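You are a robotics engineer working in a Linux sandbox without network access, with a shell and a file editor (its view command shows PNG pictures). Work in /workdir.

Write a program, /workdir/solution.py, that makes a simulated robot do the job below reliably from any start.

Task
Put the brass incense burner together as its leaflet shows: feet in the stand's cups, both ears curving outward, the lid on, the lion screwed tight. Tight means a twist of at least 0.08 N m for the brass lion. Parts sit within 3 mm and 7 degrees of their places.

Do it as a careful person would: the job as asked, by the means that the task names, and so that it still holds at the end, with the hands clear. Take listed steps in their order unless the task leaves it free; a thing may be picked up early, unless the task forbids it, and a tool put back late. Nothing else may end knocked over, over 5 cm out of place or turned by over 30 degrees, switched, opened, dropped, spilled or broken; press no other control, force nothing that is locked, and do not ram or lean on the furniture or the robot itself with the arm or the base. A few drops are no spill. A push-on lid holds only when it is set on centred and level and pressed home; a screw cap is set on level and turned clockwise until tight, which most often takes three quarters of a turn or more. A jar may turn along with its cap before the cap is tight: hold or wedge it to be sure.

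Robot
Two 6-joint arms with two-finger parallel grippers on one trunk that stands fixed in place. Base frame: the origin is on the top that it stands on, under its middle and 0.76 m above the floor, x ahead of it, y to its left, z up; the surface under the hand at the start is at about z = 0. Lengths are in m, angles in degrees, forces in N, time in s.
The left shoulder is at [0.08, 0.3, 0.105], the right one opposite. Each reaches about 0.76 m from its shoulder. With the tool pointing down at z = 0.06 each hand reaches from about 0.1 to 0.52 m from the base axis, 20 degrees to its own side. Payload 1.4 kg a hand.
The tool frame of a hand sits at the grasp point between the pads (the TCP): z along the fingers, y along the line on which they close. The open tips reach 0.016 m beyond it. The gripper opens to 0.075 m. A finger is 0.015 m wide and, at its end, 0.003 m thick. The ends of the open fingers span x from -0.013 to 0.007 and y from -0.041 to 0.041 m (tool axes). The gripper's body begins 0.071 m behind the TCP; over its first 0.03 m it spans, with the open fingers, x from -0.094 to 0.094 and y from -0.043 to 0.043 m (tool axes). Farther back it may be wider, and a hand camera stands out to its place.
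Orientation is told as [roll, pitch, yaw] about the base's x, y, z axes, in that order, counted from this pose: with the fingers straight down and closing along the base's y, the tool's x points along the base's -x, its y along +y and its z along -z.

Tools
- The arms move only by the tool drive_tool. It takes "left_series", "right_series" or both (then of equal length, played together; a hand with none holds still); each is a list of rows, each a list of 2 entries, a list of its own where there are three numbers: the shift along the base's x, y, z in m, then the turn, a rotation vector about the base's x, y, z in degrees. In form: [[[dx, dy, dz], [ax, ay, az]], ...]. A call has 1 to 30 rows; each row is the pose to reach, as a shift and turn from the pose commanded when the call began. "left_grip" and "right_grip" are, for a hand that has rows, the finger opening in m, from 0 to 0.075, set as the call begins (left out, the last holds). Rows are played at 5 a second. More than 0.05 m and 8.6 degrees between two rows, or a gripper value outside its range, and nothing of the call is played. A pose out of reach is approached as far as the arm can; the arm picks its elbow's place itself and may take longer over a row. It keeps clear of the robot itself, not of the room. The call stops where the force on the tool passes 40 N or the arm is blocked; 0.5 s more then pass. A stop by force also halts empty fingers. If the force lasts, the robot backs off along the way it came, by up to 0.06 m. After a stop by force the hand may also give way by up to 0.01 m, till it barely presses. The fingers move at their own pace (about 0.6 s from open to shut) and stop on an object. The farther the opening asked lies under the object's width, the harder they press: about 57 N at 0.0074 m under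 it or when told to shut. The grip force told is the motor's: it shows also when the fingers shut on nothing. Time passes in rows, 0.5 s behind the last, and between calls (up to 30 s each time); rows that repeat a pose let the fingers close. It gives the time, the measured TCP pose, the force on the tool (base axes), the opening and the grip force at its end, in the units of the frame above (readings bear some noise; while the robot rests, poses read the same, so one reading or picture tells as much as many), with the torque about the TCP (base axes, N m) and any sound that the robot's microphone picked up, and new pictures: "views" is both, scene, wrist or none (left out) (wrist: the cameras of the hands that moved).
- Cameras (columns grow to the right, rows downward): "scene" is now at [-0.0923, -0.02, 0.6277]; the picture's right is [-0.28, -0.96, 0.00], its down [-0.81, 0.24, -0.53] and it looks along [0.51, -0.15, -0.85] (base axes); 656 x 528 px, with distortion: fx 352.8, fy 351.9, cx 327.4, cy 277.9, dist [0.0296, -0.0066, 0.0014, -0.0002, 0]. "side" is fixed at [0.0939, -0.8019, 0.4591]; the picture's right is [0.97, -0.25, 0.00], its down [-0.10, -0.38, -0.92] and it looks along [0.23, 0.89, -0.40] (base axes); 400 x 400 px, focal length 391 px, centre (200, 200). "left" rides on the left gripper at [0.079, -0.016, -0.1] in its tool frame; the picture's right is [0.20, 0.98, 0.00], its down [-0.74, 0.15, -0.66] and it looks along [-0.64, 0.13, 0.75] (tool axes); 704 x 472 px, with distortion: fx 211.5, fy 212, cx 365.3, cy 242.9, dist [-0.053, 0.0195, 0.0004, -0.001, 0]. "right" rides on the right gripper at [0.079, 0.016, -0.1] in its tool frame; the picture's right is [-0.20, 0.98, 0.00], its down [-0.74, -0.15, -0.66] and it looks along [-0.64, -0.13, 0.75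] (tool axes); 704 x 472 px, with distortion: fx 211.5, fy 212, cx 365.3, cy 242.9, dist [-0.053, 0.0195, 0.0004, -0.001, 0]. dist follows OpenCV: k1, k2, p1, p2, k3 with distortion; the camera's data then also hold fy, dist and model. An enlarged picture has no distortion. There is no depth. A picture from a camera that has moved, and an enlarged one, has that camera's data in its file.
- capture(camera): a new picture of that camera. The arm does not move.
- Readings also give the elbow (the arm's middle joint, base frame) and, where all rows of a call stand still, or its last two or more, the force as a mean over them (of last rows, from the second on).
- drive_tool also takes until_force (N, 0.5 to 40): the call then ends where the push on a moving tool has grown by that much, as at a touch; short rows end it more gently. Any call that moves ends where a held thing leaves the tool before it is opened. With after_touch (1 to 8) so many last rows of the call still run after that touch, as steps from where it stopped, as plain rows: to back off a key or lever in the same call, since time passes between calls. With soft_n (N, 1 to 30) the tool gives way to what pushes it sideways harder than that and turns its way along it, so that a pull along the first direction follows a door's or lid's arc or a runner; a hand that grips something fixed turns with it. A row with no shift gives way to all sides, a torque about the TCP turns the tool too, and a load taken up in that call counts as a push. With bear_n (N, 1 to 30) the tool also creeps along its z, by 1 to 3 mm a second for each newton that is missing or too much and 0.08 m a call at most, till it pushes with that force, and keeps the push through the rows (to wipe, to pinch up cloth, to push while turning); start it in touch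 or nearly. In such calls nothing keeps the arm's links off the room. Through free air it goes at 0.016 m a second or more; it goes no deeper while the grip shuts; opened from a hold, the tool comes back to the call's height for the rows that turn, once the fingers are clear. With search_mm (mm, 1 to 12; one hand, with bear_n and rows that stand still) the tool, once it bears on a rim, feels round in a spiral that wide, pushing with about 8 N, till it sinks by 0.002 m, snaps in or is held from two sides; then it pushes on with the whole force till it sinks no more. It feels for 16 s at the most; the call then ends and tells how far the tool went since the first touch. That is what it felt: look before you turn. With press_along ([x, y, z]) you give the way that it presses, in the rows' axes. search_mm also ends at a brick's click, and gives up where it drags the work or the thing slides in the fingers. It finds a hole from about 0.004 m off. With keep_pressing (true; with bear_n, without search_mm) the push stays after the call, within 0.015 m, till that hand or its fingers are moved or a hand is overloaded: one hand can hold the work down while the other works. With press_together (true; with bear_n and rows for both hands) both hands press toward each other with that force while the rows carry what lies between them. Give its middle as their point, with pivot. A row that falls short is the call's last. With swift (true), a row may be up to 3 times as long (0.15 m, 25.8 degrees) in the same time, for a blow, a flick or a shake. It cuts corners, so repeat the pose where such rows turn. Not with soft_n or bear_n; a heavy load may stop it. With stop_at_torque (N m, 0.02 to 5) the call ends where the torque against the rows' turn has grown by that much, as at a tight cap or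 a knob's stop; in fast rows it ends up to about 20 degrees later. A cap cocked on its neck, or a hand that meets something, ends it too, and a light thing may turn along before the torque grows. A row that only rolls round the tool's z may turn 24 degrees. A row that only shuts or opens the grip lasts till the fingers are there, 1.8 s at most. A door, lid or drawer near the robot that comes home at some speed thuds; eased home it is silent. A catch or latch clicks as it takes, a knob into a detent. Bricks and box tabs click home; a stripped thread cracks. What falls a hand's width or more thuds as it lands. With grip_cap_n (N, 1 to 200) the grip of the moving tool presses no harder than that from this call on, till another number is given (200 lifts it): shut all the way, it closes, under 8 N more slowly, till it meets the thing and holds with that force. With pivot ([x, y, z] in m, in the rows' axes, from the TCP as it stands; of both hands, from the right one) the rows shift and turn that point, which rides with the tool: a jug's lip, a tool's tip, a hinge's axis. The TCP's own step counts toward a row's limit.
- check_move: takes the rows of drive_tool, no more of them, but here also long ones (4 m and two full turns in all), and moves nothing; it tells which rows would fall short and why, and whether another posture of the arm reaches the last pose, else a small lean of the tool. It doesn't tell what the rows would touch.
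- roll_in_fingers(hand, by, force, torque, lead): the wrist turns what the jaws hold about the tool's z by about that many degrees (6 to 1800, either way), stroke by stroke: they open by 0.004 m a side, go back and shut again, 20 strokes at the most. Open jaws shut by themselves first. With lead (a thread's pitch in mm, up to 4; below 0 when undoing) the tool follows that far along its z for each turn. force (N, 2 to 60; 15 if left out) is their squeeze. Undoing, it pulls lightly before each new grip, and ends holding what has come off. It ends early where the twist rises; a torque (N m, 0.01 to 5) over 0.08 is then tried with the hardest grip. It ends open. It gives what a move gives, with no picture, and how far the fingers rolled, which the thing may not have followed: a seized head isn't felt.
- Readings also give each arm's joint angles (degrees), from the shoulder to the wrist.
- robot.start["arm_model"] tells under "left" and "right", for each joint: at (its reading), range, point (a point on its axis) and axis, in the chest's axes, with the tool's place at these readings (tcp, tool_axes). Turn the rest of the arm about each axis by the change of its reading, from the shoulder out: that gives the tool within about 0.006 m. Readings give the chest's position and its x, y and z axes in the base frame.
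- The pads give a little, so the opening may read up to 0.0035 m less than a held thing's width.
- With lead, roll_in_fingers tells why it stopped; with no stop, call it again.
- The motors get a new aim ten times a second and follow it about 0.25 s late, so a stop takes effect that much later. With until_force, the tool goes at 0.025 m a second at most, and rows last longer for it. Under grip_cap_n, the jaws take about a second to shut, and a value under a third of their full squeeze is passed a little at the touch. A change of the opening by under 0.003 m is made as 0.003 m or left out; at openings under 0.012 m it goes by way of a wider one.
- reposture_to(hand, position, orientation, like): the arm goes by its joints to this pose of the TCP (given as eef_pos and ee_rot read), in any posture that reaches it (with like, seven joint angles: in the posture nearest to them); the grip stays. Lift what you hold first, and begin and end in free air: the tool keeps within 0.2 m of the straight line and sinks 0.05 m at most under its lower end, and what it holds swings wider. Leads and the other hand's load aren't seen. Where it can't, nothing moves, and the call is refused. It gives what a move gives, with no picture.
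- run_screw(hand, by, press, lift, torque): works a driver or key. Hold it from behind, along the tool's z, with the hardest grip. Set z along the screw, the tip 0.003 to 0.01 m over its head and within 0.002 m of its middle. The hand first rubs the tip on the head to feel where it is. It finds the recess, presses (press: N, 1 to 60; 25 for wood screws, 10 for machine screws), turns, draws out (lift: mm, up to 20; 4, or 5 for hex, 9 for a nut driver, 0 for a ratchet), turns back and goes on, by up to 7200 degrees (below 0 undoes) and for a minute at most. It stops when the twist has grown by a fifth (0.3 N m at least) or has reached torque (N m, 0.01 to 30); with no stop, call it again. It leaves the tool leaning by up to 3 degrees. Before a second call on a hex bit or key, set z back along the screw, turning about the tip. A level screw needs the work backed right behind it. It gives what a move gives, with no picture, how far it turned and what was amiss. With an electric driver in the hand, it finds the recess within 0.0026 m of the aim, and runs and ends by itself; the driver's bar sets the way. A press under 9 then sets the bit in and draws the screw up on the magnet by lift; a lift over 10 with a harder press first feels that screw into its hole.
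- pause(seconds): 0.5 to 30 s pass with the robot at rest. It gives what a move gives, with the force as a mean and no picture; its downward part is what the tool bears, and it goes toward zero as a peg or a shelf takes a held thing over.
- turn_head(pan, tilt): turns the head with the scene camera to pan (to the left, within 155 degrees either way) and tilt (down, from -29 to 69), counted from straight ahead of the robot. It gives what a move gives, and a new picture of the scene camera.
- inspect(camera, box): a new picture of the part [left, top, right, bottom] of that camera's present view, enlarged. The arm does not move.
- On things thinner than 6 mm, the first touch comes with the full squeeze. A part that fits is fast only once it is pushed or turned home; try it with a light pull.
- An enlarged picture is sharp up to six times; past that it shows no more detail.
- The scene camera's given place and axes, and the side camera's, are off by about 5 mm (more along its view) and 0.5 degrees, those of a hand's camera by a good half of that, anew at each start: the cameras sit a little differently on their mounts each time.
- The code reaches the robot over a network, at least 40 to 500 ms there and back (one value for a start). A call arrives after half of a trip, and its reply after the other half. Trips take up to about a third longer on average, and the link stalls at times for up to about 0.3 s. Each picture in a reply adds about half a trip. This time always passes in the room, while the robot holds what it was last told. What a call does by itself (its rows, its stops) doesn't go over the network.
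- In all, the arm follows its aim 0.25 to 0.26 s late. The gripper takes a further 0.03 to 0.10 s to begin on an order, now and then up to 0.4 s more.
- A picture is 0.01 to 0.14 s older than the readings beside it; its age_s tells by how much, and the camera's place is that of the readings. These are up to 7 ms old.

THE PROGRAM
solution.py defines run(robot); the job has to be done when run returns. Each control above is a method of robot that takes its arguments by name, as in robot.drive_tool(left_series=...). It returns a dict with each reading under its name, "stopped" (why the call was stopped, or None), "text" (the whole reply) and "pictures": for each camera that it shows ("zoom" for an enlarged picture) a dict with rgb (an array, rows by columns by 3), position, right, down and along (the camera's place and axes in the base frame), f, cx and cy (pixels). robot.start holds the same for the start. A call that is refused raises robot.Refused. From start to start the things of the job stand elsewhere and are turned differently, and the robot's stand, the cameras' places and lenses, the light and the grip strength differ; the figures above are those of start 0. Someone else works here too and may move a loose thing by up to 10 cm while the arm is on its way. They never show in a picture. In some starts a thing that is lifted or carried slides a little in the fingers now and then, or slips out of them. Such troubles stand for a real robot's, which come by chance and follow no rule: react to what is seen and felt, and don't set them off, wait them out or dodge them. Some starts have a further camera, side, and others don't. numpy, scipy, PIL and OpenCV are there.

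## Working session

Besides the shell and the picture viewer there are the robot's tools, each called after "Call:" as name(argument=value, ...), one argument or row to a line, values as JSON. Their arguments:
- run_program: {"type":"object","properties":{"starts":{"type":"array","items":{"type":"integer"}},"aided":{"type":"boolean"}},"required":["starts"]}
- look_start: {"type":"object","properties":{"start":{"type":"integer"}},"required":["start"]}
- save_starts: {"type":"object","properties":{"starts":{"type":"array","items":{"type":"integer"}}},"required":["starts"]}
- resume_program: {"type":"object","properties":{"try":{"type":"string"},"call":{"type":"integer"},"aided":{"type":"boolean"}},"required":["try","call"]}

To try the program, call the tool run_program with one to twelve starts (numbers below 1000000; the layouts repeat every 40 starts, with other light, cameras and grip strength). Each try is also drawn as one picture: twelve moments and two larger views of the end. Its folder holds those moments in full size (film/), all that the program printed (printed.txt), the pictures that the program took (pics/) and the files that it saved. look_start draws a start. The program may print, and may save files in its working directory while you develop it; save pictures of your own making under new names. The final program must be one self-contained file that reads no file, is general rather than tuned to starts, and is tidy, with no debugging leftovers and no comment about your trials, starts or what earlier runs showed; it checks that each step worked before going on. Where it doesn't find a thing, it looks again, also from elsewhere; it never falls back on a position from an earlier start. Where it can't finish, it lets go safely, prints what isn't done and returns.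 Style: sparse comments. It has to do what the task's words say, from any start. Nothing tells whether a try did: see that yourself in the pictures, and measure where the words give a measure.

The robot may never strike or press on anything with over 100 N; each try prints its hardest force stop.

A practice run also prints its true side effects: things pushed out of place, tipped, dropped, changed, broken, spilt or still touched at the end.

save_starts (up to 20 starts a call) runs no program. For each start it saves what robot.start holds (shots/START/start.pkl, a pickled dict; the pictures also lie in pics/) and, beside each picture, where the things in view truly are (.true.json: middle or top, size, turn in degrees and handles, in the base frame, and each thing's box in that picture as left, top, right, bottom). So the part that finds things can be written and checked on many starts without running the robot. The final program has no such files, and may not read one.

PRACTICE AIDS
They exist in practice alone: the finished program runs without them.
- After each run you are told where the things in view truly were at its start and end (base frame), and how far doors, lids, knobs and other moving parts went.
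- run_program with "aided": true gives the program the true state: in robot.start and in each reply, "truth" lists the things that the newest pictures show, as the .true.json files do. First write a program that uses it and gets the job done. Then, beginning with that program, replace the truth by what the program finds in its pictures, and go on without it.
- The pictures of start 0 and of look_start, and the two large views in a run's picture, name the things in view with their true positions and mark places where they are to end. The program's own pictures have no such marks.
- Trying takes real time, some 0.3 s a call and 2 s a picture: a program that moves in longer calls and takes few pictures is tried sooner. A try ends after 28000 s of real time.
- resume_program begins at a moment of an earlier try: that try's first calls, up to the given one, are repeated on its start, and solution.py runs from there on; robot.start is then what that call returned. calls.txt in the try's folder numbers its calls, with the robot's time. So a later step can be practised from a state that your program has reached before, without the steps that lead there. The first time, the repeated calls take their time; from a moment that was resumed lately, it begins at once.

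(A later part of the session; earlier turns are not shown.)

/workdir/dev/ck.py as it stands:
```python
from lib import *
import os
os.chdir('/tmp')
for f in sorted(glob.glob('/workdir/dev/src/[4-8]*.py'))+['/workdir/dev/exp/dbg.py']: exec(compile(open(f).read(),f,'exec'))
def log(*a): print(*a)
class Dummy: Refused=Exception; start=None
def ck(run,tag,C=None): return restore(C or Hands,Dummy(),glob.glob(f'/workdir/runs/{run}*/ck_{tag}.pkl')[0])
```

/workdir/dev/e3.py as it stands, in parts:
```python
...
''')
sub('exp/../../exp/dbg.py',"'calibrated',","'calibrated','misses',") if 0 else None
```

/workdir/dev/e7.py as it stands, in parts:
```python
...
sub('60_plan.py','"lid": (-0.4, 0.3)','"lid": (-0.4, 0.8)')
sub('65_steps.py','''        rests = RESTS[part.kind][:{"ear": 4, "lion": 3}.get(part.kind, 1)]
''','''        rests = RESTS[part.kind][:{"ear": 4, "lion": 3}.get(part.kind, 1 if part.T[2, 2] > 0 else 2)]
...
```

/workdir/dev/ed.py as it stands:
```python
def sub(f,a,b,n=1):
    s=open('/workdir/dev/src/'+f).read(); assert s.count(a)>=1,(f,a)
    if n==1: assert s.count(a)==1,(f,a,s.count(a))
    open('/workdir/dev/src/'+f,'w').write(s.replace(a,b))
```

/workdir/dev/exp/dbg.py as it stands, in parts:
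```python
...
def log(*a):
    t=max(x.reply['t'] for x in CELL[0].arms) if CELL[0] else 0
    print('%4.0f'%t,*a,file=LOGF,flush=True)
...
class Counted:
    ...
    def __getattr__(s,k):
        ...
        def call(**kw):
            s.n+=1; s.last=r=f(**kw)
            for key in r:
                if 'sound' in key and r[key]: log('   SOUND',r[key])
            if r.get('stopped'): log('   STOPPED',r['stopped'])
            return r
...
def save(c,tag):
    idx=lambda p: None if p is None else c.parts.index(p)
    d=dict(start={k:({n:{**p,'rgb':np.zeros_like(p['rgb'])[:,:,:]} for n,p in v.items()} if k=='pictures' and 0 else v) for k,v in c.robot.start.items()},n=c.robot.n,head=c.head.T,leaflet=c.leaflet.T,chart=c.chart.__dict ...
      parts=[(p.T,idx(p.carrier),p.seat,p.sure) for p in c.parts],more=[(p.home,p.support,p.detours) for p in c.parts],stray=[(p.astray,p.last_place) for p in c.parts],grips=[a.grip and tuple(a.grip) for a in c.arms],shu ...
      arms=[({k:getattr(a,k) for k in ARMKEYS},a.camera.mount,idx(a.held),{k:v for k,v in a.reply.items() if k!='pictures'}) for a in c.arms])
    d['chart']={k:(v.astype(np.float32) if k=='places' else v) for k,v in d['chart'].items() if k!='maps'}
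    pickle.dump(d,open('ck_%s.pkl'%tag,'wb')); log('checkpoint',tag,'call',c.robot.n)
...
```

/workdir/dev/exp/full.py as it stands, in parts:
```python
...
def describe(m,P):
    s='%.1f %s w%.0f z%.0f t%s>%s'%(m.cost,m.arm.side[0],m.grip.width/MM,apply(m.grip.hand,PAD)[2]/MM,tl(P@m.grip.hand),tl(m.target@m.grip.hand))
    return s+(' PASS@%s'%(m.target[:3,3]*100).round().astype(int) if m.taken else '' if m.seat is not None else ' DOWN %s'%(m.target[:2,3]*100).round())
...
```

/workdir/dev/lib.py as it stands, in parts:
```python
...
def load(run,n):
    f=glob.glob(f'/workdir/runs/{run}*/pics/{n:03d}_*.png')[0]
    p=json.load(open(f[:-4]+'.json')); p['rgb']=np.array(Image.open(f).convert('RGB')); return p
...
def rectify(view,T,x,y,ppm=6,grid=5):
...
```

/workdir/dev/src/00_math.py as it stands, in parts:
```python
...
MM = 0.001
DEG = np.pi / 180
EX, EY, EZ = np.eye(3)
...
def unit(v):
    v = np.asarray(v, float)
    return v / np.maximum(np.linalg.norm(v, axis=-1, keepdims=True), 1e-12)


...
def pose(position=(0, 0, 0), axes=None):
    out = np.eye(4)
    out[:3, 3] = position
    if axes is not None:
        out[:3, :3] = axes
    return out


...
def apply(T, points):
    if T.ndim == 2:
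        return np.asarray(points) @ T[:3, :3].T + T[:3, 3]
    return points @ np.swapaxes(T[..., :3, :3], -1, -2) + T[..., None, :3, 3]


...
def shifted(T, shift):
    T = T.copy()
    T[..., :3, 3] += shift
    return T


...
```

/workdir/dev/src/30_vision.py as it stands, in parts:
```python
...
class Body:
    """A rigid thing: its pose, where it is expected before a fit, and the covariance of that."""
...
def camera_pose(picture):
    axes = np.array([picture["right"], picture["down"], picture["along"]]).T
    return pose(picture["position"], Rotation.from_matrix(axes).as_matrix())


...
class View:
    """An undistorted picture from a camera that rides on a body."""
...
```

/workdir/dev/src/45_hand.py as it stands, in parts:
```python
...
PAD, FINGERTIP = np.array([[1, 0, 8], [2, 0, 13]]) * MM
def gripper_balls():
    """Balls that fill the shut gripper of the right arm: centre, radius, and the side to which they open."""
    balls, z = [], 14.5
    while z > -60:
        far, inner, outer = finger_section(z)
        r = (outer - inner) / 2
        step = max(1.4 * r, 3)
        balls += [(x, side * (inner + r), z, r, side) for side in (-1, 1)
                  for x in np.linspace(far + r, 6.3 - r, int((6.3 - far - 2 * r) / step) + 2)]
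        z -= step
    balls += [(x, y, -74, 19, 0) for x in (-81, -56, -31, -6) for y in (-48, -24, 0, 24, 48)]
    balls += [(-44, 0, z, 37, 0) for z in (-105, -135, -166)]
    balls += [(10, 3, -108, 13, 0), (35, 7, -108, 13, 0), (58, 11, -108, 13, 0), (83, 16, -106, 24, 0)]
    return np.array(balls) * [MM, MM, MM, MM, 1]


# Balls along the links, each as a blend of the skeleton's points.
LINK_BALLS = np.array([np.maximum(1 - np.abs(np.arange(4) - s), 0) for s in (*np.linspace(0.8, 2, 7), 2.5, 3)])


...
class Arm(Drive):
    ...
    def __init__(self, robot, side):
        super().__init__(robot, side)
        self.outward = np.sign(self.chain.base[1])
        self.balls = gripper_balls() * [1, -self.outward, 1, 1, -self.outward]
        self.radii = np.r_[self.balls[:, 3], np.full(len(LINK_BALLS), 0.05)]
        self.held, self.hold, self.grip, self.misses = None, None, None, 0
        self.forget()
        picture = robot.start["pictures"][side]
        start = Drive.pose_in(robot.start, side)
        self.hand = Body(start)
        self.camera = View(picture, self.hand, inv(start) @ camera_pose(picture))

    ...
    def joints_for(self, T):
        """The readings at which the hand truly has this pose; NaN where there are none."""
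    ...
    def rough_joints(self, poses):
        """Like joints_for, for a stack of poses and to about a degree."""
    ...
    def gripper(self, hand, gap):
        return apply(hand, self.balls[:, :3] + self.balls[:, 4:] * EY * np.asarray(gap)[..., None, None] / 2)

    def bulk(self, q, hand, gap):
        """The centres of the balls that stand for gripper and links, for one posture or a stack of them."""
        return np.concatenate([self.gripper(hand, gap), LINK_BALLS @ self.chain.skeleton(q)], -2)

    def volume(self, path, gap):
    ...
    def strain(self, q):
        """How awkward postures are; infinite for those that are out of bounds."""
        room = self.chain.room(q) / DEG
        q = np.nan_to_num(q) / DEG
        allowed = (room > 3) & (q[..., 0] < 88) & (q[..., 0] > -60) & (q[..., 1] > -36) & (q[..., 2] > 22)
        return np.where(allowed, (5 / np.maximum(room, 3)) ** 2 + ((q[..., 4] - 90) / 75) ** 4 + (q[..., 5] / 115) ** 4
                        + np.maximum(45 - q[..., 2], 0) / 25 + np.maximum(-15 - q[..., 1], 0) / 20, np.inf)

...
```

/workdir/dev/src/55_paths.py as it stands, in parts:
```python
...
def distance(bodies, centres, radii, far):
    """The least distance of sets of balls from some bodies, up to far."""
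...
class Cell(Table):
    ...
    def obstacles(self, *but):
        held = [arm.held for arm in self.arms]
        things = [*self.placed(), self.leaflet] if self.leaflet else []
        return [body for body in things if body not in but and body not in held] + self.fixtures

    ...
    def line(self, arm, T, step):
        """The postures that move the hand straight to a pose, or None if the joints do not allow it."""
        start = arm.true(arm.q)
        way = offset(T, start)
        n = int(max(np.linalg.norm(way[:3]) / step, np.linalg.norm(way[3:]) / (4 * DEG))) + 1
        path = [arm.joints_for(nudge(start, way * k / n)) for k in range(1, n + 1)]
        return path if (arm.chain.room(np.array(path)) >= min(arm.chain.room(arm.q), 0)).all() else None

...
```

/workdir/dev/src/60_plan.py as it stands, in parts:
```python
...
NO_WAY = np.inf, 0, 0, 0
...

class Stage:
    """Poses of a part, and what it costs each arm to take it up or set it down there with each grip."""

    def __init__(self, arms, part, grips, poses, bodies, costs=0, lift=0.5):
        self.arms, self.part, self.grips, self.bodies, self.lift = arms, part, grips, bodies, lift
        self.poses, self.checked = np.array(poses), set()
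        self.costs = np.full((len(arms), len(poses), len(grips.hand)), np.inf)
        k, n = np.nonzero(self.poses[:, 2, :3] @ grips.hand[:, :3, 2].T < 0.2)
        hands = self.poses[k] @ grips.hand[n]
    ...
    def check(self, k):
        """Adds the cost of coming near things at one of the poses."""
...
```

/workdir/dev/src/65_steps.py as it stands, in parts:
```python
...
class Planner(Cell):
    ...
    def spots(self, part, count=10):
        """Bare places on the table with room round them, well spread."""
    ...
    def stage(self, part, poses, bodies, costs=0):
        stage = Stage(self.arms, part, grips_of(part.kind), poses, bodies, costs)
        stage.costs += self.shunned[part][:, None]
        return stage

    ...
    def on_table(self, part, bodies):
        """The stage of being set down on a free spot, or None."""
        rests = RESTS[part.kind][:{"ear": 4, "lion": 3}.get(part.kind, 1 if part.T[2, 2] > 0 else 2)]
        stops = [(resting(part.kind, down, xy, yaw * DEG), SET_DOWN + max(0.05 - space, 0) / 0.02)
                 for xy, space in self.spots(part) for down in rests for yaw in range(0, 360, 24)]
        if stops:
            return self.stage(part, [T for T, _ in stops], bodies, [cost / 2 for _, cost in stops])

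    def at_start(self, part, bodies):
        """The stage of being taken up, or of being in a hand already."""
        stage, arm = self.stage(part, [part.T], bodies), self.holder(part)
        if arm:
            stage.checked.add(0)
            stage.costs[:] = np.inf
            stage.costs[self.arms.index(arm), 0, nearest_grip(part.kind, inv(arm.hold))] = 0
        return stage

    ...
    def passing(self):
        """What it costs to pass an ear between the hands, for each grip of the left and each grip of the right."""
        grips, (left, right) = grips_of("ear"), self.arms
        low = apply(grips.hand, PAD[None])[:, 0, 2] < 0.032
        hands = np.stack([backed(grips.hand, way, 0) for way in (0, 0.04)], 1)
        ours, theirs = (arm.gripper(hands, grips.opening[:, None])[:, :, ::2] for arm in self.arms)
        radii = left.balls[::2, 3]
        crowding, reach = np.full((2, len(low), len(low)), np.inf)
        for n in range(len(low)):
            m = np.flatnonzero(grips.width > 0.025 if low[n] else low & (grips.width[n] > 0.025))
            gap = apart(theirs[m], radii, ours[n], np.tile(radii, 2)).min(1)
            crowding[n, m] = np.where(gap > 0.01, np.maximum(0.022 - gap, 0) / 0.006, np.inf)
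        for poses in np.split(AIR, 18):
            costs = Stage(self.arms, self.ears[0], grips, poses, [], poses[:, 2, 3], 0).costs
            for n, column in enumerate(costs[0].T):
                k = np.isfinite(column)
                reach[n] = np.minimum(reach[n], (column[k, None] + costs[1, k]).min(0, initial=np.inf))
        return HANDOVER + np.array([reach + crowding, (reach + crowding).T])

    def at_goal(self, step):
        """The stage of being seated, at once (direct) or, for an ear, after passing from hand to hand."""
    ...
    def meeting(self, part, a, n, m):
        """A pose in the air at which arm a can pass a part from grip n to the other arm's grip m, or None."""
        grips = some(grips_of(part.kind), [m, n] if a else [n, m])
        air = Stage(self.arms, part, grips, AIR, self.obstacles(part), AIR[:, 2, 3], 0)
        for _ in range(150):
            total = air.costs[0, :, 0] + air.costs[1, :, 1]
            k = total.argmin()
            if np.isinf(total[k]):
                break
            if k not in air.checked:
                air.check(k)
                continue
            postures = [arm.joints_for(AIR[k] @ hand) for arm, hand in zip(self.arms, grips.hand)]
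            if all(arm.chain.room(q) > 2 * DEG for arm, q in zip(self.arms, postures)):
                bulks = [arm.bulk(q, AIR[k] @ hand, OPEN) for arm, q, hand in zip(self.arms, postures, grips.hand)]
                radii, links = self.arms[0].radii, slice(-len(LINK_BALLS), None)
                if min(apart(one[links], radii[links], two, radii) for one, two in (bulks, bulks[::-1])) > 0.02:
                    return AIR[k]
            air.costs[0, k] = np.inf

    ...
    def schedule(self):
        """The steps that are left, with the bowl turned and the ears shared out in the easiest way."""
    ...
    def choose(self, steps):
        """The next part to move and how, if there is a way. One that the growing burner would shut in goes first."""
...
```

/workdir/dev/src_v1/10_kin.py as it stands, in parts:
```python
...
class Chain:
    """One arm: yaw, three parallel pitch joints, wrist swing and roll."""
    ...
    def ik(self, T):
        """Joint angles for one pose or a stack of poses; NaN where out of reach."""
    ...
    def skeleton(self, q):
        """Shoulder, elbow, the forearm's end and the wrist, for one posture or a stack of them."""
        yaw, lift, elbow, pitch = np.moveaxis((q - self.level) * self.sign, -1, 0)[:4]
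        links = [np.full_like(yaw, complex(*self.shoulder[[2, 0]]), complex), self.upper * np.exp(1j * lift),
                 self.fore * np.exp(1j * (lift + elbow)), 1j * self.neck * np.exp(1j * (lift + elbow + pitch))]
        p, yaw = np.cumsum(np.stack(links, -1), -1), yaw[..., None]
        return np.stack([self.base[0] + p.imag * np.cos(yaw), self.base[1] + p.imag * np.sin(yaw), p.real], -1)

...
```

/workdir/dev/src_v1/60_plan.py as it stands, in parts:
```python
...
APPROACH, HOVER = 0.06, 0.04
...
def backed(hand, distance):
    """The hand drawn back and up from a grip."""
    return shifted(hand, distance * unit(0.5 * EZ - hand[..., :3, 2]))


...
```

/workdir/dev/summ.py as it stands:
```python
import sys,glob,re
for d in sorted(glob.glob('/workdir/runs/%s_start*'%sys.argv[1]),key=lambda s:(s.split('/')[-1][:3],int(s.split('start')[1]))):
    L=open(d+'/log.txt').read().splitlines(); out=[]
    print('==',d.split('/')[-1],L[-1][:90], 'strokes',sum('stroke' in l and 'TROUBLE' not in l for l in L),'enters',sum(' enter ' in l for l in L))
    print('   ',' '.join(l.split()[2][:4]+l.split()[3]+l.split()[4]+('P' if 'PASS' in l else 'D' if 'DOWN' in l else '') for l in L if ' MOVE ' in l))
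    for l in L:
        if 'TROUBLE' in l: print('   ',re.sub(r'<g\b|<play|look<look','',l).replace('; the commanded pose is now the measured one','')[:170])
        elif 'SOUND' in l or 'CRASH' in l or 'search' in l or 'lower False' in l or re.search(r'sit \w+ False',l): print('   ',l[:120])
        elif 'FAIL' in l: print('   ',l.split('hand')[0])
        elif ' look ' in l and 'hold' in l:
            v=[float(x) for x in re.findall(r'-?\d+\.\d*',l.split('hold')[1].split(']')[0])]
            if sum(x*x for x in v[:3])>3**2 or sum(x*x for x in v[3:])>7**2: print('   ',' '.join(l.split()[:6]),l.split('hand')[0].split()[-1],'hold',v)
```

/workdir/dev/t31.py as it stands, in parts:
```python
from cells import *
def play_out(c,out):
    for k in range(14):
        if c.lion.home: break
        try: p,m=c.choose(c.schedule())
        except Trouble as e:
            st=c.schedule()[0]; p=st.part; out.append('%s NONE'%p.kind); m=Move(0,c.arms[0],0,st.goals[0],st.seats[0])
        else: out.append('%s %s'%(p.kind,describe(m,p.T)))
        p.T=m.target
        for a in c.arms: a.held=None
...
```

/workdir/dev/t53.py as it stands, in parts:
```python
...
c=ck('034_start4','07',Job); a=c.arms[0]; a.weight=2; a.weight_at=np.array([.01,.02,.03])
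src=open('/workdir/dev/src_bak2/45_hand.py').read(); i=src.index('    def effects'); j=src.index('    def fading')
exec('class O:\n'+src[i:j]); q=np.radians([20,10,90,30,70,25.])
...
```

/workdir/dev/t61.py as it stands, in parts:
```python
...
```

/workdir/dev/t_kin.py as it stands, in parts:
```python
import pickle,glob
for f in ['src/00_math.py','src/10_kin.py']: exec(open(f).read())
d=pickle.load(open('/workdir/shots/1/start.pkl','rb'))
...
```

View /tmp/m.png

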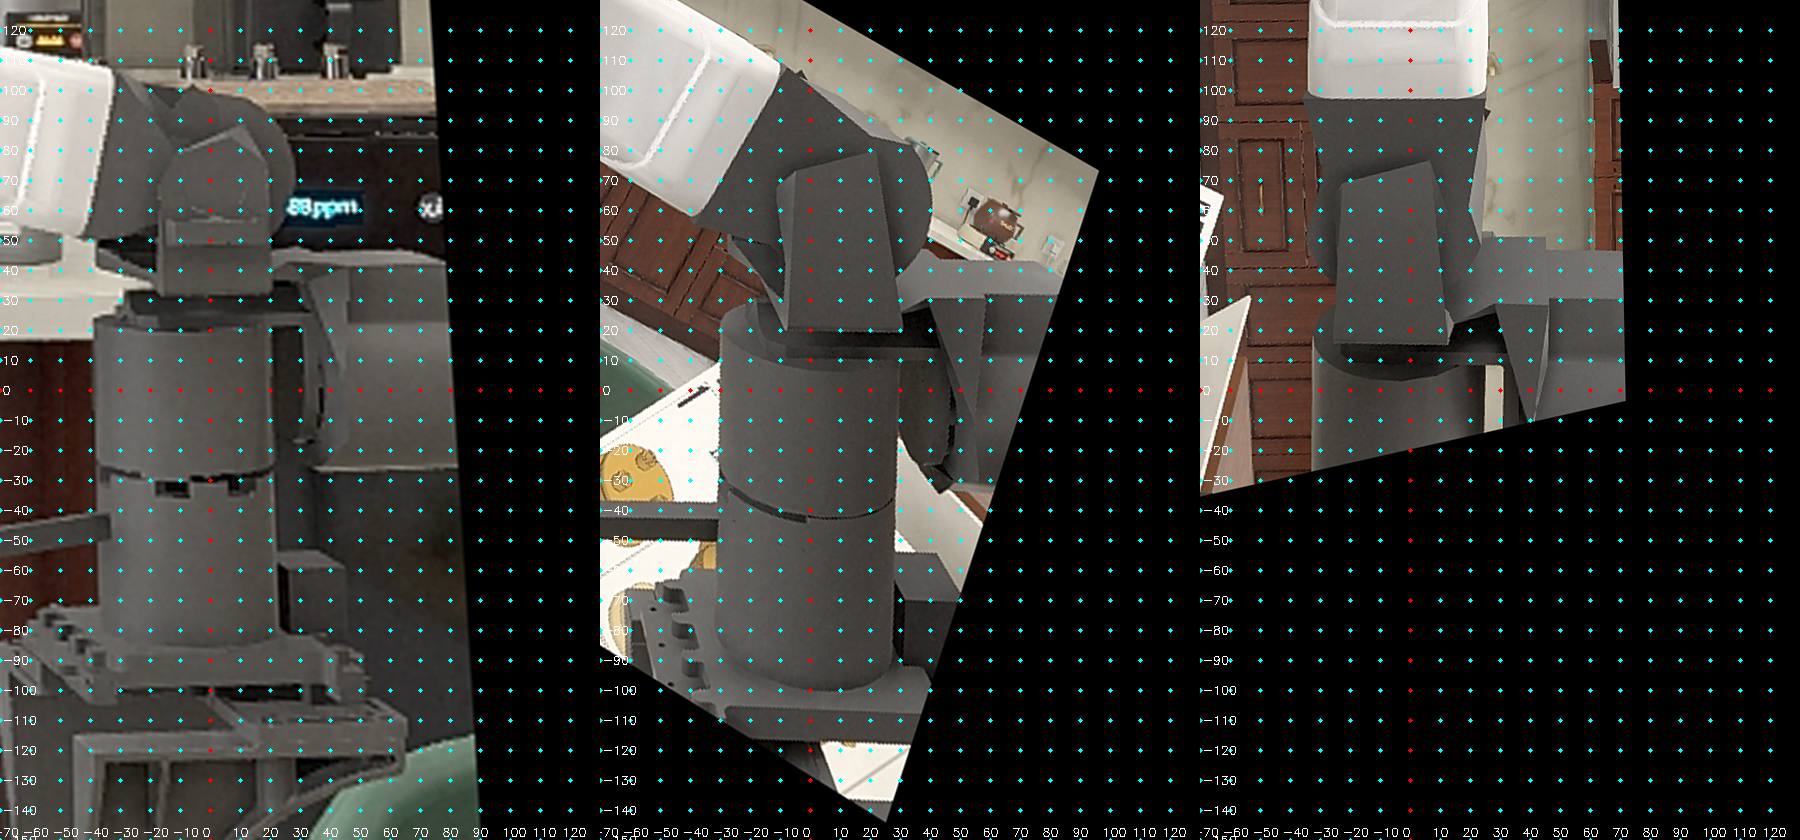

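```bash
cd /workdir/dev && cat > t63.py <<'E'
from ck import *
model,chest,out=pickle.load(open('/workdir/runs/041_start0/o.pkl','rb'))
ims=[]
def pic(f):
    p=json.load(open(f+'.json')); p['rgb']=np.array(Image.open(f+'.png').convert('RGB')); return p
for side,p,q in (('right',pic('/workdir/start0/pics/000_side'),np.radians([0.5,25.9,73.5,81.6,89.4,0.8])),('left',pic('/workdir/start0/pics/000_side'),np.radians([0.5,25.2,76.1,79.2,89.5,0.6])),('right',pic('/workdir/runs/040_start47/pics/292_side'),np.radians([37.9,10.6,123.3,84.4,69.7,3.5]))):
    ch=Chain(model[side],np.array(chest))
    v=View(p,Body(camera_pose(p))); v.rgb=np.clip(v.rgb.astype(float)**0.7*4.2,0,255).astype(np.uint8)
    sk=ch.skeleton(q); n=unit(sk[3]-sk[2]); left=unit(np.cross(EZ,sk[2]-sk[0])); up=np.cross(n,left)
    T=pose(sk[3],np.c_[up,-n,np.cross(up,-n)])
    ims.append(rectify(v,T,(-50,130),(-150,110),3,10))
Image.fromarray(np.hstack(ims)).save('/tmp/m.png')
E
python3 t63.py
```

```text
(no output)
```

View /tmp/m.png

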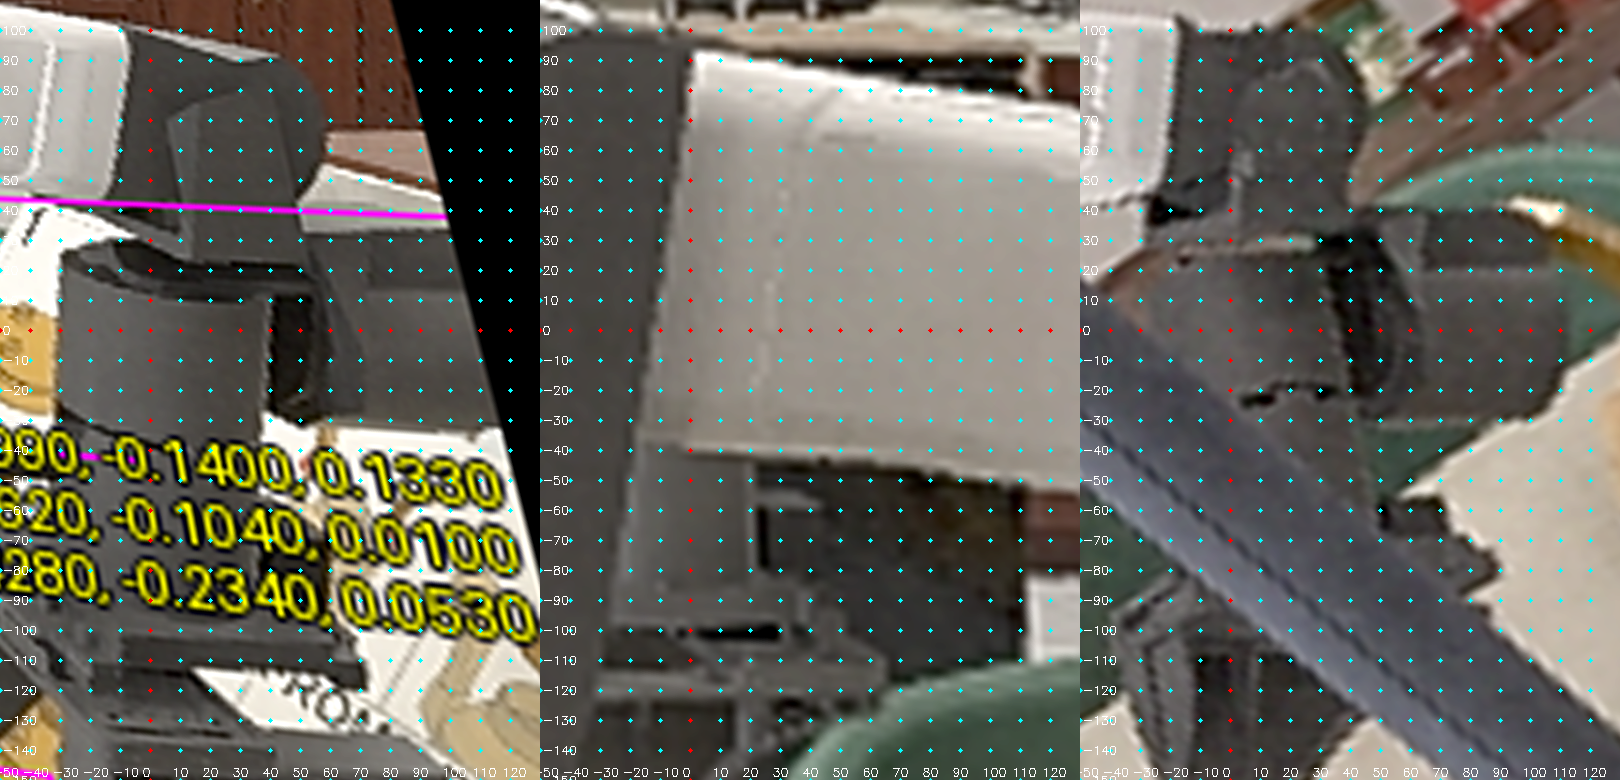

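```bash
cd /workdir/dev && python3 - <<'E'
from ed import sub
sub('10_kin.py','''        """Shoulder, elbow, the forearm's end and the wrist, for one posture or a stack of them."""
        yaw, lift, elbow, pitch = np.moveaxis((q - self.level) * self.sign, -1, 0)[:4]
        links = [np.full_like(yaw, complex(*self.shoulder[[2, 0]]), complex), self.upper * np.exp(1j * lift),
                 self.fore * np.exp(1j * (lift + elbow)), 1j * self.neck * np.exp(1j * (lift + elbow + pitch))]
''','''        """Shoulder, elbow, the forearm's end, the wrist and the motor that juts from it, for one or more postures."""
        yaw, lift, elbow, pitch = np.moveaxis((q - self.level) * self.sign, -1, 0)[:4]
        links = [np.full_like(yaw, complex(*self.shoulder[[2, 0]]), complex), self.upper * np.exp(1j * lift),
                 self.fore * np.exp(1j * (lift + elbow)),
                 *(link * np.exp(1j * (lift + elbow + pitch)) for link in (1j * self.neck, 0.07))]
''')
sub('45_hand.py','''LINK_BALLS = np.array([np.maximum(1 - np.abs(np.arange(4) - s), 0) for s in (*np.linspace(0.8, 2, 7), 2.5, 3)])
''','''LINK_BALLS = np.array([np.maximum(1 - np.abs(np.arange(5) - s), 0) for s in (*np.linspace(0.8, 2, 7), 2.5, 3, 4)])
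''')
sub('45_hand.py','''    balls += [(-44, 0, z, 37, 0) for z in (-105, -135, -166)]
''','''    balls += [(-44, 0, z, 37, 0) for z in (-105, -135, -166)] + [(-80, 0, -127, 27, 0)]
''')
sub('45_hand.py','''        return np.concatenate([self.gripper(hand, gap), LINK_BALLS @ self.chain.skeleton(q)], -2)
''','''        points = self.chain.skeleton(q)
        off = apply(hand, self.chain.wrist[None]) - points[..., 3:4, :]
        return np.concatenate([self.gripper(hand, gap), LINK_BALLS @ (points + off * np.c_[[0, 0.5, 1, 1, 1]])], -2)
''')
sub('45_hand.py','np.full(len(LINK_BALLS), 0.05)]','np.full(len(LINK_BALLS) - 3, 0.05), 0.048, 0.045, 0.046]')
E
grep -n "def apply" -A6 src/00_math.py; python3 t61.py 2>&1 | sed -n 3,4p; python3 t61.py 2>&1 | tail -32 | cut -c1-200 | head -14
cat > t64.py <<'E'
from ck import *
c=ck('039_start49','07',Job)
step=c.schedule()[0]; end=c.at_goal(step)
print('goal finite before check',np.isfinite(end.costs).sum((1,2)),np.min(end.costs,(1,2)))
for k in range(len(end.poses)): end.check(k)
print('after',np.isfinite(end.costs).sum((1,2)),np.min(end.costs,(1,2)))
g=end.grips
for a,k,n in np.argwhere(np.isfinite(end.costs))[:20]:
    H=end.poses[k]@g.hand[n]; print(a,k,n,end.costs[a,k,n],g.width[n],g.cost[n],apply(g.hand[n],PAD)/MM,H[:3,2],c.arms[a].joints_for(H)/DEG)
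print(c.lid.T[:3,3]/MM,[e.middle/MM for e in c.ears])
E
python3 t64.py; grep -h "MOVE lion\|enter" ../runs/0[23]*_start9/log.txt
```

```text
53:def apply(T, points):
54-    if T.ndim == 2:
55-        return np.asarray(points) @ T[:3, :3].T + T[:3, 3]
56-    return points @ np.swapaxes(T[..., :3, :3], -1, -2) + T[..., None, :3, 3]
57-
58-
59-def nudge(T, step):
ends [12.8 30. ]
real [ 12.8  26.   20.8   4.5  -9.  -16.7 -18.7 -13.4  -2.4]
    lid 193 976 25 [284.2 -93.3 154.5] 46.0
[  75.8 -287.7  105.   114.1 -257.9  364.5  286.3 -123.9  237.9  250.1 -152.   179.8  293.4 -118.3  136.4]
    bowl 193 976 23 [ 283.7 -119.6  134.6] 46.0
    ear 0 976 100 [  98.9 -198.7   65.5] 1.65
    ear 193 976 -2 [ 283.7 -119.6  134.6] 46.0
    lid 193 976 45 [ 283.7 -119.6  134.6] 46.0
[[ 52.3   0.1 116.9  59.2  91.2  18.3]
 [ 51.3  -8.8 122.1  56.2  87.4  22.7]
 [ 50.2 -17.8 127.4  53.2  83.7  27.2]
 [ 51.2 -19.8 120.3  55.9  85.1  20.9]
 [ 52.2 -21.9 113.2  58.6  86.6  14.6]
 [ 53.1 -23.9 106.1  61.3  88.1   8.4]
 [ 54.1 -26.   99.1  64.1  89.5   2.1]
 [ 59.  -26.7  96.7  65.   90.    0. ]
goal finite before check [2097 1120] [0.  0.1]
after [966 973] [0.  0.1]
0 0 69 5.350422221519352 0.023 0.8 [-0.4  1.9  9.7] [-0.5 -0.9 -0.1] [ 45.2 -13.1 140.3 -15.1  16.2 -18.2]
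0 0 70 1.3216376174881133 0.023 0.8 [-0.4  1.9 10. ] [-0.5 -0.9 -0.2] [ 47.2 -13.2 129.5  15.2  21.5 -36.1]
0 0 71 0.766153249374879 0.023 0.8495306817950077 [-0.4  1.8 10.2] [-0.4 -0.8 -0.4] [ 49.8 -11.2 120.5  33.1  28.4 -45.1]
0 0 72 0.49080607761164513 0.023 0.8803783002386307 [-0.4  1.7 10.5] [-0.4 -0.8 -0.5] [ 52.8  -8.6 112.7  45.1  36.  -49.4]
0 0 73 0.361896925649305 0.023 0.8990154108277721 [-0.3  1.5 10.7] [-0.4 -0.7 -0.6] [ 56.2  -5.5 105.3  54.3  43.9 -51.3]
0 0 74 0.4320996812942543 0.023 0.8990154108277721 [-0.3  1.4 10.9] [-0.3 -0.6 -0.7] [ 59.7  -1.9  98.   62.2  51.7 -51.7]
0 0 117 4.128628799859422 0.023 0.8683715698468788 [-0.3  1.4 10.9] [-0.3 -0.6 -0.7] [ 48.2  -6.2 115.6  57.1  47.2 114.9]
0 0 133 3.888672919258721 0.023 0.8 [-0.8  1.8  9.7] [-0.3 -1.  -0.1] [ 48.5 -21.2 148.  -22.5  31.1  -9.4]
0 0 134 1.2734500636707802 0.023 0.8 [-0.8  1.8 10. ] [-0.3 -0.9 -0.2] [ 50.5 -21.9 139.    0.7  34.9 -20.2]
0 0 135 0.8098195461810378 0.023 0.85513693183999 [-0.8  1.7 10.2] [-0.3 -0.9 -0.4] [ 53.  -19.8 129.9  18.4  40.1 -27.7]
0 0 136 0.4261698621044374 0.023 0.8864237644786304 [-0.7  1.6 10.5] [-0.2 -0.8 -0.5] [ 55.8 -16.4 121.1  32.1  46.2 -32.6]
0 0 137 0.1389576984109743 0.023 0.9112803042018136 [-0.6  1.4 10.7] [-0.2 -0.8 -0.6] [ 58.9 -12.1 112.6  43.5  52.6 -35.4]
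0 0 376 1.9295099613404572 0.023 0.0 [ 0.1 -0.5  3.9] [-0.5 -0.9 -0.2] [ 47.7 -12.8 130.8  12.7  21.9 -35.3]
0 0 377 0.7496497970556754 0.023 0.0 [ 0.1 -0.5  3.8] [-0.4 -0.8 -0.4] [ 50.3 -11.  121.9  30.8  28.7 -44.4]
0 0 378 0.47156614148339143 0.023 0.0 [ 0.1 -0.4  3.8] [-0.4 -0.8 -0.5] [ 53.3  -8.5 114.2  43.   36.3 -48.9]
0 0 379 0.33272848216584094 0.023 0.0 [ 0.1 -0.4  3.7] [-0.4 -0.7 -0.6] [ 56.6  -5.5 106.9  52.3  44.1 -50.8]
0 0 380 0.3366496212945372 0.023 0.0 [ 0.1 -0.3  3.6] [-0.3 -0.6 -0.7] [ 60.   -2.   99.7  60.3  51.8 -51.3]
0 0 381 1.0558290765506277 0.023 0.0 [ 0.1 -0.3  3.6] [-0.3 -0.5 -0.8] [ 63.5   2.1  92.5  67.6  59.4 -51. ]
0 0 440 1.8013978871635214 0.023 0.0 [ 0.2 -0.4  3.9] [-0.3 -0.9 -0.2] [ 51.  -21.1 140.   -1.3  35.3 -19.8]
0 0 441 0.7993818603746883 0.023 0.0 [ 0.2 -0.4  3.8] [-0.3 -0.9 -0.4] [ 53.4 -19.3 131.1  16.3  40.5 -27.3]
[136.2 -42.1 125.5] [array([ 122.3, -112.4,  129.4]), array([150. ,  30.4, 130.5])]
 464 MOVE lion 2.7 l w23 z4 t36>36 DOWN [37. -7.] 55s
 550 MOVE lion 5.1 r w23 z5 t43>-52 1s
 645 enter right t30 24..147
```

```bash
cd /workdir/dev && cat > t64.py <<'E'
from ck import *
c=ck('039_start49',sys.argv[1],Job)
step=c.schedule()[0]; end=c.at_goal(step); g=end.grips; part=step.part
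pre=end.costs.min(1)
for k in range(len(end.poses)): end.check(k)
post=end.costs.min(1)
start=c.at_start(part,c.obstacles(part)); s0=start.costs[:,0].copy(); start.check(0); s1=start.costs[:,0]
table=c.on_table(part,start.bodies); print('spots',[(xy/MM,round(s/MM)) for xy,s in c.spots(part)])
print('lion',part.middle/MM,-part.T[2,:3])
for a in (0,1):
    print('arm',a,'start ok',np.isfinite(s1[a]).sum(),'both pre',np.isfinite(s0[a]+pre[a]).sum(),'both post',np.isfinite(s1[a]+post[a]).sum())
    t=table.costs[a].min(0); ok=np.isfinite(t+post[a]); print('  table&goal',ok.sum())
    for n in np.flatnonzero(ok)[np.argsort((t+post[a]+g.cost)[ok])][:6]:
        k=table.costs[a,:,n].argmin(); table.check(k) if k not in table.checked else 0
        print('   ',n,'w',g.width[n],'z',g.hand[n,:3,2],'y',g.hand[n,:3,1],'pad',apply(g.hand[n],PAD)[2]/MM,'tab %.1f->%.1f goal %.1f grip %.1f'%(t[n],table.costs[a,k,n],post[a,n],g.cost[n]),'up',table.poses[k][2,:3])
E
python3 t64.py 07
```

```text
spots [(array([280., 200.], dtype=float32), 148), (array([330., 150.], dtype=float32), 141), (array([340.,  90.], dtype=float32), 111), (array([220., 180.], dtype=float32), 99), (array([ 240., -350.], dtype=float32), 95), (array([350.,  30.], dtype=float32), 94), (array([270., 140.], dtype=float32), 94), (array([ 240., -260.], dtype=float32), 92), (array([360., -40.], dtype=float32), 89), (array([230., 240.], dtype=float32), 88)]
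lion [329.5 151.   11.5] [-1.   0.3  0.1]
arm 0 start ok 39 both pre 119 both post 0
  table&goal 268
    412 w 0.023 z [-0.1  0.7 -0.7] y [-1.  -0.2 -0. ] pad 3.6403300998306753 tab 2.5->inf goal 0.1 grip 0.0 up [0. 0. 1.]
    380 w 0.023 z [ 0.1 -0.7 -0.7] y [1.  0.2 0. ] pad 3.6403300998306753 tab 2.5->inf goal 0.1 grip 0.0 up [0. 0. 1.]
    316 w 0.023 z [ 0.  -0.7 -0.7] y [1. 0. 0.] pad 3.640330099830675 tab 2.5->inf goal 0.0 grip 0.0 up [0. 0. 1.]
    348 w 0.023 z [ 0.   0.7 -0.7] y [-1. -0. -0.] pad 3.640330099830675 tab 2.5->inf goal 0.0 grip 0.0 up [0. 0. 1.]
    413 w 0.023 z [-0.1  0.6 -0.8] y [-1.  -0.2 -0. ] pad 3.5954915028125267 tab 2.5->inf goal 0.1 grip 0.0 up [0. 0. 1.]
    381 w 0.023 z [ 0.1 -0.6 -0.8] y [1.  0.2 0. ] pad 3.5954915028125267 tab 2.5->inf goal 0.1 grip 0.0 up [0. 0. 1.]
arm 1 start ok 9 both pre 90 both post 0
  table&goal 278
    382 w 0.023 z [ 0.1 -0.5 -0.9] y [1.  0.2 0. ] pad 3.5585262035705365 tab 2.5->inf goal 0.1 grip 0.0 up [0. 0. 1.]
    414 w 0.023 z [-0.1  0.5 -0.9] y [-1.  -0.2 -0. ] pad 3.5585262035705365 tab 2.5->inf goal 0.1 grip 0.0 up [0. 0. 1.]
    819 w 0.023 z [-0.1 -0.5 -0.9] y [ 1.  -0.2 -0. ] pad 3.5585262035705365 tab 2.5->inf goal 0.1 grip 0.1 up [0. 0. 1.]
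    350 w 0.023 z [ 0.   0.5 -0.9] y [-1. -0. -0.] pad 3.5585262035705365 tab 2.5->inf goal 0.1 grip 0.1 up [0. 0. 1.]
    787 w 0.023 z [ 0.1  0.5 -0.9] y [-1.   0.2  0. ] pad 3.5585262035705365 tab 2.5->inf goal 0.1 grip 0.1 up [0. 0. 1.]
    318 w 0.023 z [ 0.  -0.5 -0.9] y [1. 0. 0.] pad 3.5585262035705365 tab 2.5->inf goal 0.1 grip 0.1 up [0. 0. 1.]
```

```bash
cd /workdir/dev && python3 - <<'E'
from ed import sub
s=open('src/60_plan.py').read()
a=s.index('class Stage:'); 
new='''def crowding(spare):
    return (np.maximum(0.012 - spare, 0) / 0.005) ** 2


class Stage:
    """Poses of a part, and what it costs each arm to take it up or set it down there with each grip."""

    def __init__(self, arms, part, grips, poses, bodies, costs=0, lift=0.5):
        self.arms, self.part, self.grips, self.bodies, self.lift = arms, part, grips, bodies, lift
        self.poses, self.checked = np.array(poses), np.zeros(len(poses), bool)
        self.costs = np.full((len(arms), len(poses), len(grips.hand)), np.inf)
        self.spare = np.full(self.costs.shape, 0.015)
        k, n = np.nonzero(self.poses[:, 2, :3] @ grips.hand[:, :3, 2].T < 0.2)
        hands = self.poses[k] @ grips.hand[n]
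        ways = [hands, backed(hands, APPROACH, lift), shifted(hands, HOVER * EZ)][:3 if lift else 2]
        for a, arm in enumerate(arms):
            self.costs[a, k, n] = np.max([arm.strain(arm.rough_joints(T)) for T in ways], 0)
        self.costs += np.reshape(costs, (-1, 1))

    def narrow(self, index, spare):
        spare = np.minimum(self.spare[index], spare)
        self.costs[index] += np.where(spare > 0.002, crowding(spare) - crowding(self.spare[index]), np.inf)
        self.spare[index] = spare

    def check(self, k):
        """Adds the cost of coming near things at one pose; that of the table and the part holds for all like it."""
        self.checked[k] = True
        itself = [Body(self.poses[k], self.part.shape)]
        alike = np.flatnonzero(np.abs(self.poses[:, 2] - self.poses[k, 2]).max(1) < 1e-4)
        for a, arm in enumerate(self.arms):
            n = np.flatnonzero(np.isfinite(self.costs[a, k]))
            hands, openings = self.poses[k] @ self.grips.hand[n], self.grips.opening[n]
            here, anywhere = np.full((2, len(n)), 0.015)
            for back, up in ((0, 0), (0.015, 0), (0.035, 0), (APPROACH, 0), (0, HOVER if self.lift else 0)):
                live = np.minimum(here, anywhere) > 0.002
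                T = shifted(backed(hands[live], back, self.lift), up * EZ)
                centres = arm.bulk(np.nan_to_num(arm.chain.ik(T)), T, openings[live])
                here[live] = np.minimum(here[live], distance(self.bodies, centres, arm.radii, 0.02) - 0.1 * (back + up))
                if not up:
                    heights = centres[..., 2] - arm.radii + 0.01 * (arm.radii < 0.003) * (centres[..., 2] > 0.003)
                    anywhere[live] = np.min([anywhere[live], heights.min(1),
                                             4 * distance(itself, centres, arm.radii, 0.004)], 0)
            self.narrow((a, k, n), here)
            self.narrow((a, alike[:, None], n), anywhere)


def cheapest(stages):
    """The cheapest way through these stages: its cost, and its first leg's arm, grip and end pose by number."""
    grips = stages[0].grips
    for checks_left in range(100, -1, -1):
        costs = [np.where(stage.checked[:, None] | (checks_left > 0), stage.costs, np.inf) for stage in stages]
        ahead, choices = np.zeros(len(stages[-1].poses)), []
        for here, there in reversed(list(zip(costs, costs[1:]))):
            arrive = there + ahead[:, None]
            total = np.hstack(here + arrive.min(1)[:, None] + grips.cost)
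            ahead = total.min(1)
            choices.insert(0, (total.argmin(1), arrive.argmin(1)))
        visits, holds = [int(ahead.argmin())], []
        if np.isinf(ahead[visits[0]]):
            break
        for hold, onward in choices:
            holds.append(divmod(hold[visits[-1]], len(grips.hand)))
            visits.append(int(onward[holds[-1]]))
        unchecked = [(stage, k) for stage, k in zip(stages, visits) if not stage.checked[k]]
        if not unchecked:
            return ahead[visits[0]], *holds[0], visits[1]
        Stage.check(*min(unchecked, key=lambda visit: len(visit[0].poses)))
    return NO_WAY
'''
open('src/60_plan.py','w').write(s[:a]+new)
sub('65_steps.py','stage.checked.add(0)','stage.checked[0] = True')
sub('65_steps.py','if k not in air.checked:','if not air.checked[k]:')
sub('65_steps.py','crowding, reach = np.full','cramped, reach = np.full')
sub('65_steps.py','crowding[n, m] =','cramped[n, m] =')
sub('65_steps.py','np.array([reach + crowding, (reach + crowding).T])','np.array([reach + cramped, (reach + cramped).T])')
E
cat > t64.py <<'E'
from ck import *
exec(open('/workdir/dev/exp/full.py').read().split('_tinit')[0])
for tag in sys.argv[2:]:
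    c=ck(sys.argv[1],tag,Job); t=time.time()
    part,m=c.choose(c.schedule()); print(part.kind,m and describe(m,part.T),'seat' if m and m.seat is not None else '',m and m.target[2,:3],'%.1fs'%(time.time()-t))
E
python3 t64.py 039_start49 06 07; python3 t64.py 039_start47 06 10; cat t34.py
```

```text
lion 9.4 l w23 z4 t13>12 DOWN [23. 22.]  [ 0.9 -0.3 -0.1] 10.5s
lion 9.3 l w23 z4 t13>12 DOWN [23. 22.]  [ 0.9 -0.3 -0.1] 10.7s
lion 3.4 r w23 z4 t6>100 seat [-0. -0.  1.] 2.2s
lid 14.6 r w68 z8 t50>-76 seat [ 0. -0.  1.] 10.9s
from t31 import *
for n,c in cells([int(a) for a in sys.argv[1:]],Screwing):
    out=[]; t0=time.time(); play_out(c,out); t1=time.time(); sw=c.sweeps(); best={}
    for s in sw:
        if s.arm.side not in best or s.high-s.low>best[s.arm.side].high-best[s.arm.side].low: best[s.arm.side]=s
    print(n,'%.0f+%.0fs'%(t1-t0,time.time()-t1),' '.join(o.split()[0][:2]+o.split()[1]+('P' if 'PASS' in o else 'D' if 'DOWN' in o else '') for o in out),'|',*['%s t%.0f %.0f..%.0f (%.0f)'%(k[0],s.tilt/DEG,s.low/DEG,s.high/DEG,(s.high-s.low)/DEG) for k,s in best.items()],flush=True)
```

```bash
cd /workdir/dev && export OMP_NUM_THREADS=1 OPENBLAS_NUM_THREADS=1 && (python3 t34.py $(seq 0 14) > /tmp/a.txt 2>&1 & python3 t34.py $(seq 15 29) > /tmp/b.txt 2>&1; wait); cat /tmp/a.txt /tmp/b.txt | cut -c1-170
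```

```text
Still running in the background as job /tmp/bash_jobs.1000/8a2c2951c48d (pid 9857).
```

```bash
cat /tmp/a.txt /tmp/b.txt | cut -c1-170
```

```text
0 36+6s ea11.8D bo0.0 ea5.6P ea0.4 ea0.1 li0.0 li4.5 | l t44 -133..11 (144) r t30 -16..128 (144)
1 36+5s bo0.5 ea0.0 ea6.4P ea0.0 li0.0 li3.6 | l t44 -116..28 (144) r t51 -18..120 (138)
2 42+5s bo0.0 ea5.5P ea0.0 ea1.0 li0.1 li3.7 | l t51 -123..9 (132) r t30 -34..110 (144)
3 30+5s bo0.5 ea0.1 ea9.2P ea5.3P ea0.2 li0.0 li0.5 | l t44 -116..22 (138) r t44 -24..114 (138)
4 36+5s li5.5D bo0.1 ea6.4P ea0.2 ea0.1 li0.0 li0.2 | l t51 -120..18 (138) r t44 -28..116 (144)
5 43+5s li5.9D bo0.2 ea0.0 ea5.6P ea0.3 li0.0 li0.9 | l t37 -114..30 (144) r t51 -14..124 (138)
6 49+5s li6.2D bo0.3 ea0.0 ea6.1P ea0.1 li0.0 li1.1 | l t44 -116..28 (144) r t51 -17..121 (138)
7 39+5s bo0.2 ea5.3P ea0.2 ea0.2 li0.0 li2.8 | l t44 -115..23 (138) r t44 -24..114 (138)
8 40+7s ea11.7D bo0.4 ea5.6P ea0.3 ea0.1 li0.0 li1.5 | l t44 -144..-57 (87) r t23 -3..129 (132)
9 31+5s bo1.1 ea5.2P ea0.0 ea0.0 li0.0 li9.3D li4.0 | l t37 -150..-57 (93) r t23 26..143 (117)
10 43+5s bo0.3 ea0.1 ea9.1P ea5.2P ea0.1 li0.0 li3.2 | l t44 -116..28 (144) r t51 -18..120 (138)
11 46+5s ea11.6D bo0.1 ea0.1 ea5.6P ea0.5 li0.0 li3.8 | l t58 -117..9 (126) r t37 -40..104 (144)
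12 32+6s bo0.4 ea0.0 ea6.4P ea1.5 li0.0 li2.1 | l t30 -115..29 (144) r t51 -12..126 (138)
13 38+5s bo0.2 ea0.1 ea7.2P ea0.2 li0.0 li1.2 | l t44 -114..30 (144) r t51 -18..120 (138)
14 30+6s bo0.2 ea0.1 ea0.1 li0.1 li3.7 | l t30 -136..8 (144) r t30 -8..136 (144)
15 40+5s bo0.2 ea0.0 ea9.1P ea5.2P ea0.1 li0.0 li3.3 | l t44 -121..17 (138) r t44 -27..117 (144)
16 39+5s bo0.2 ea0.1 ea7.7P ea2.1 li0.1 li3.3 | l t44 -115..29 (144) r t51 -18..120 (138)
17 39+5s bo0.6 ea0.0 ea9.1P ea5.2P ea0.1 li0.0 li3.9 | l t44 -115..29 (144) r t51 -17..121 (138)
18 27+7s bo0.2 ea8.7P ea0.2 ea0.1 li0.0 li1.6 | l t51 -119..19 (138) r t51 -27..117 (144)
19 36+5s bo0.1 ea0.0 ea5.2P ea0.1 li0.0 li1.4 | l t51 -115..29 (144) r t51 -19..119 (138)
20 38+5s ea11.9D bo0.2 ea3.2 ea5.3P ea0.1 li0.0 li0.3 | l t44 -120..18 (138) r t44 -27..117 (144)
21 30+7s bo0.2 ea0.0 ea6.4P ea0.0 li0.0 li4.5 | l t30 -116..28 (144) r t51 -12..126 (138)
22 37+4s ea10.0D bo0.3 ea0.0 ea3.7 li0.0 li1.2 | l t51 -120..18 (138) r t44 -29..115 (144)
23 25+5s bo0.2 ea1.5 ea0.1 li0.9 li10.0 | l t30 -127..17 (144) r t44 -2..136 (138)
24 45+5s li9.8D bo1.3 ea0.0 ea8.5P ea0.4 li0.1 li3.7 | l t23 -131..7 (138) r t23 7..133 (126)
25 27+5s bo0.1 ea0.0 ea6.2P ea0.0 li0.0 li3.2 | l t44 -116..28 (144) r t51 -17..121 (138)
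26 42+5s ea8.4D bo0.3 ea0.0 ea1.3 li0.0 li1.5 | l t44 -116..28 (144) r t51 -18..120 (138)
27 43+5s bo0.1 ea0.0 ea9.1P ea5.1P ea0.0 li0.0 li3.2 | l t37 -110..34 (144) r t58 -16..122 (138)
28 64+5s ea11.3D ea12.4D bo0.0 ea5.2P ea0.0 ea5.3P ea0.5 li0.8 li3.9 | l t30 -115..29 (144) r t51 -11..127 (138)
29 39+6s ea11.8D bo0.1 ea0.0 ea5.3P ea0.1 li0.2 li9.2 | l t37 -123..21 (144) r t51 -15..129 (144)
```

```bash
cd /workdir/dev && python3 - <<'E'
s=open('exp/dbg.py').read()
s=s.replace('''            for key in r:
                if 'sound' in key and r[key]: log('   SOUND',r[key])
''','''            for line in str(r.get('text','')).splitlines():
                if line.strip() and not line.startswith(('left_','right_','t:','chest ','head pan','left joints allow','right joints allow','stopped in','truth','{','[',' ')): log('   NOTE',k,line[:130])
''')
open('exp/dbg.py','w').write(s)
s=open('summ.py').read()
s=s.replace("'SOUND' in l or","('NOTE' in l and 'out of reach' not in l and 'inspect' not in l) or")
open('summ.py','w').write(s)
E
awk '$1>=55 && $1<=320' ../runs/039_start46/log.txt | cut -c1-420 | grep -v "look .* ok"
```

```text
  57 checkpoint 01 call 25
  57 MOVE lion 6.2 r w23 z4 t5>4 DOWN [ 15. -12.] 19s
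 112    shut right 21.9 21.9
 112   grasp lion gap 21.9 of 23.0
 116 put_down right
 121    carried gap 21.9
 144 overview 1.1s stand [319.7  33.4  17.2] d[ -0.  -0. -10.] bowl? [ 339.5 -186.6   52.1] d[ -0.   0. -10.] lid [285.3 189.1  25. ] d[  0.   0. -10.] block [426.1 -94.4  13.8] d[ -0.  -0. -10.] ear [ 459.1 -114.4   52.7] d[  0.  -0. -10.] ear [199.5  45.8  13.1] d[ -0. -10.  -1.] lion [ 151.1 -104.6   10.8] d[-9.  3.  1.]
 144 checkpoint 02 call 56
 144 search bowl
 209 TROUBLE a pose is out of reach @ travel<g<search<g<advance
 253 TROUBLE the bowl is not to be found @ advance<g<work<run<run
 253 withdraw
 259 overview 10.8s stand [319.7  33.3  17.2] d[ -0.  -0. -10.] bowl [ 269.6 -183.5   49.7] d[-7. -4. -5.] lid [285.3 189.1  25. ] d[  0.   0. -10.] block [426.  -94.4  13.8] d[ -0.  -0. -10.] ear [ 459.  -114.3   52.8] d[  0.  -0. -10.] ear [199.3  45.8  13.4] d[ -0. -10.  -1.] lion [ 151.1 -104.6   10.6] d[-9.  3.  2.]
 259 checkpoint 03 call 122
 259 stand_up left
 310    shut left 57.3 11.5
 310   grasp bowl gap 57.3 of 58.0
 317    shut left 56.7 33.7
 317 checkpoint 04 call 139
 317 MOVE bowl 0.0 l w58 z98 t38>28 0s
 317 seat left
```

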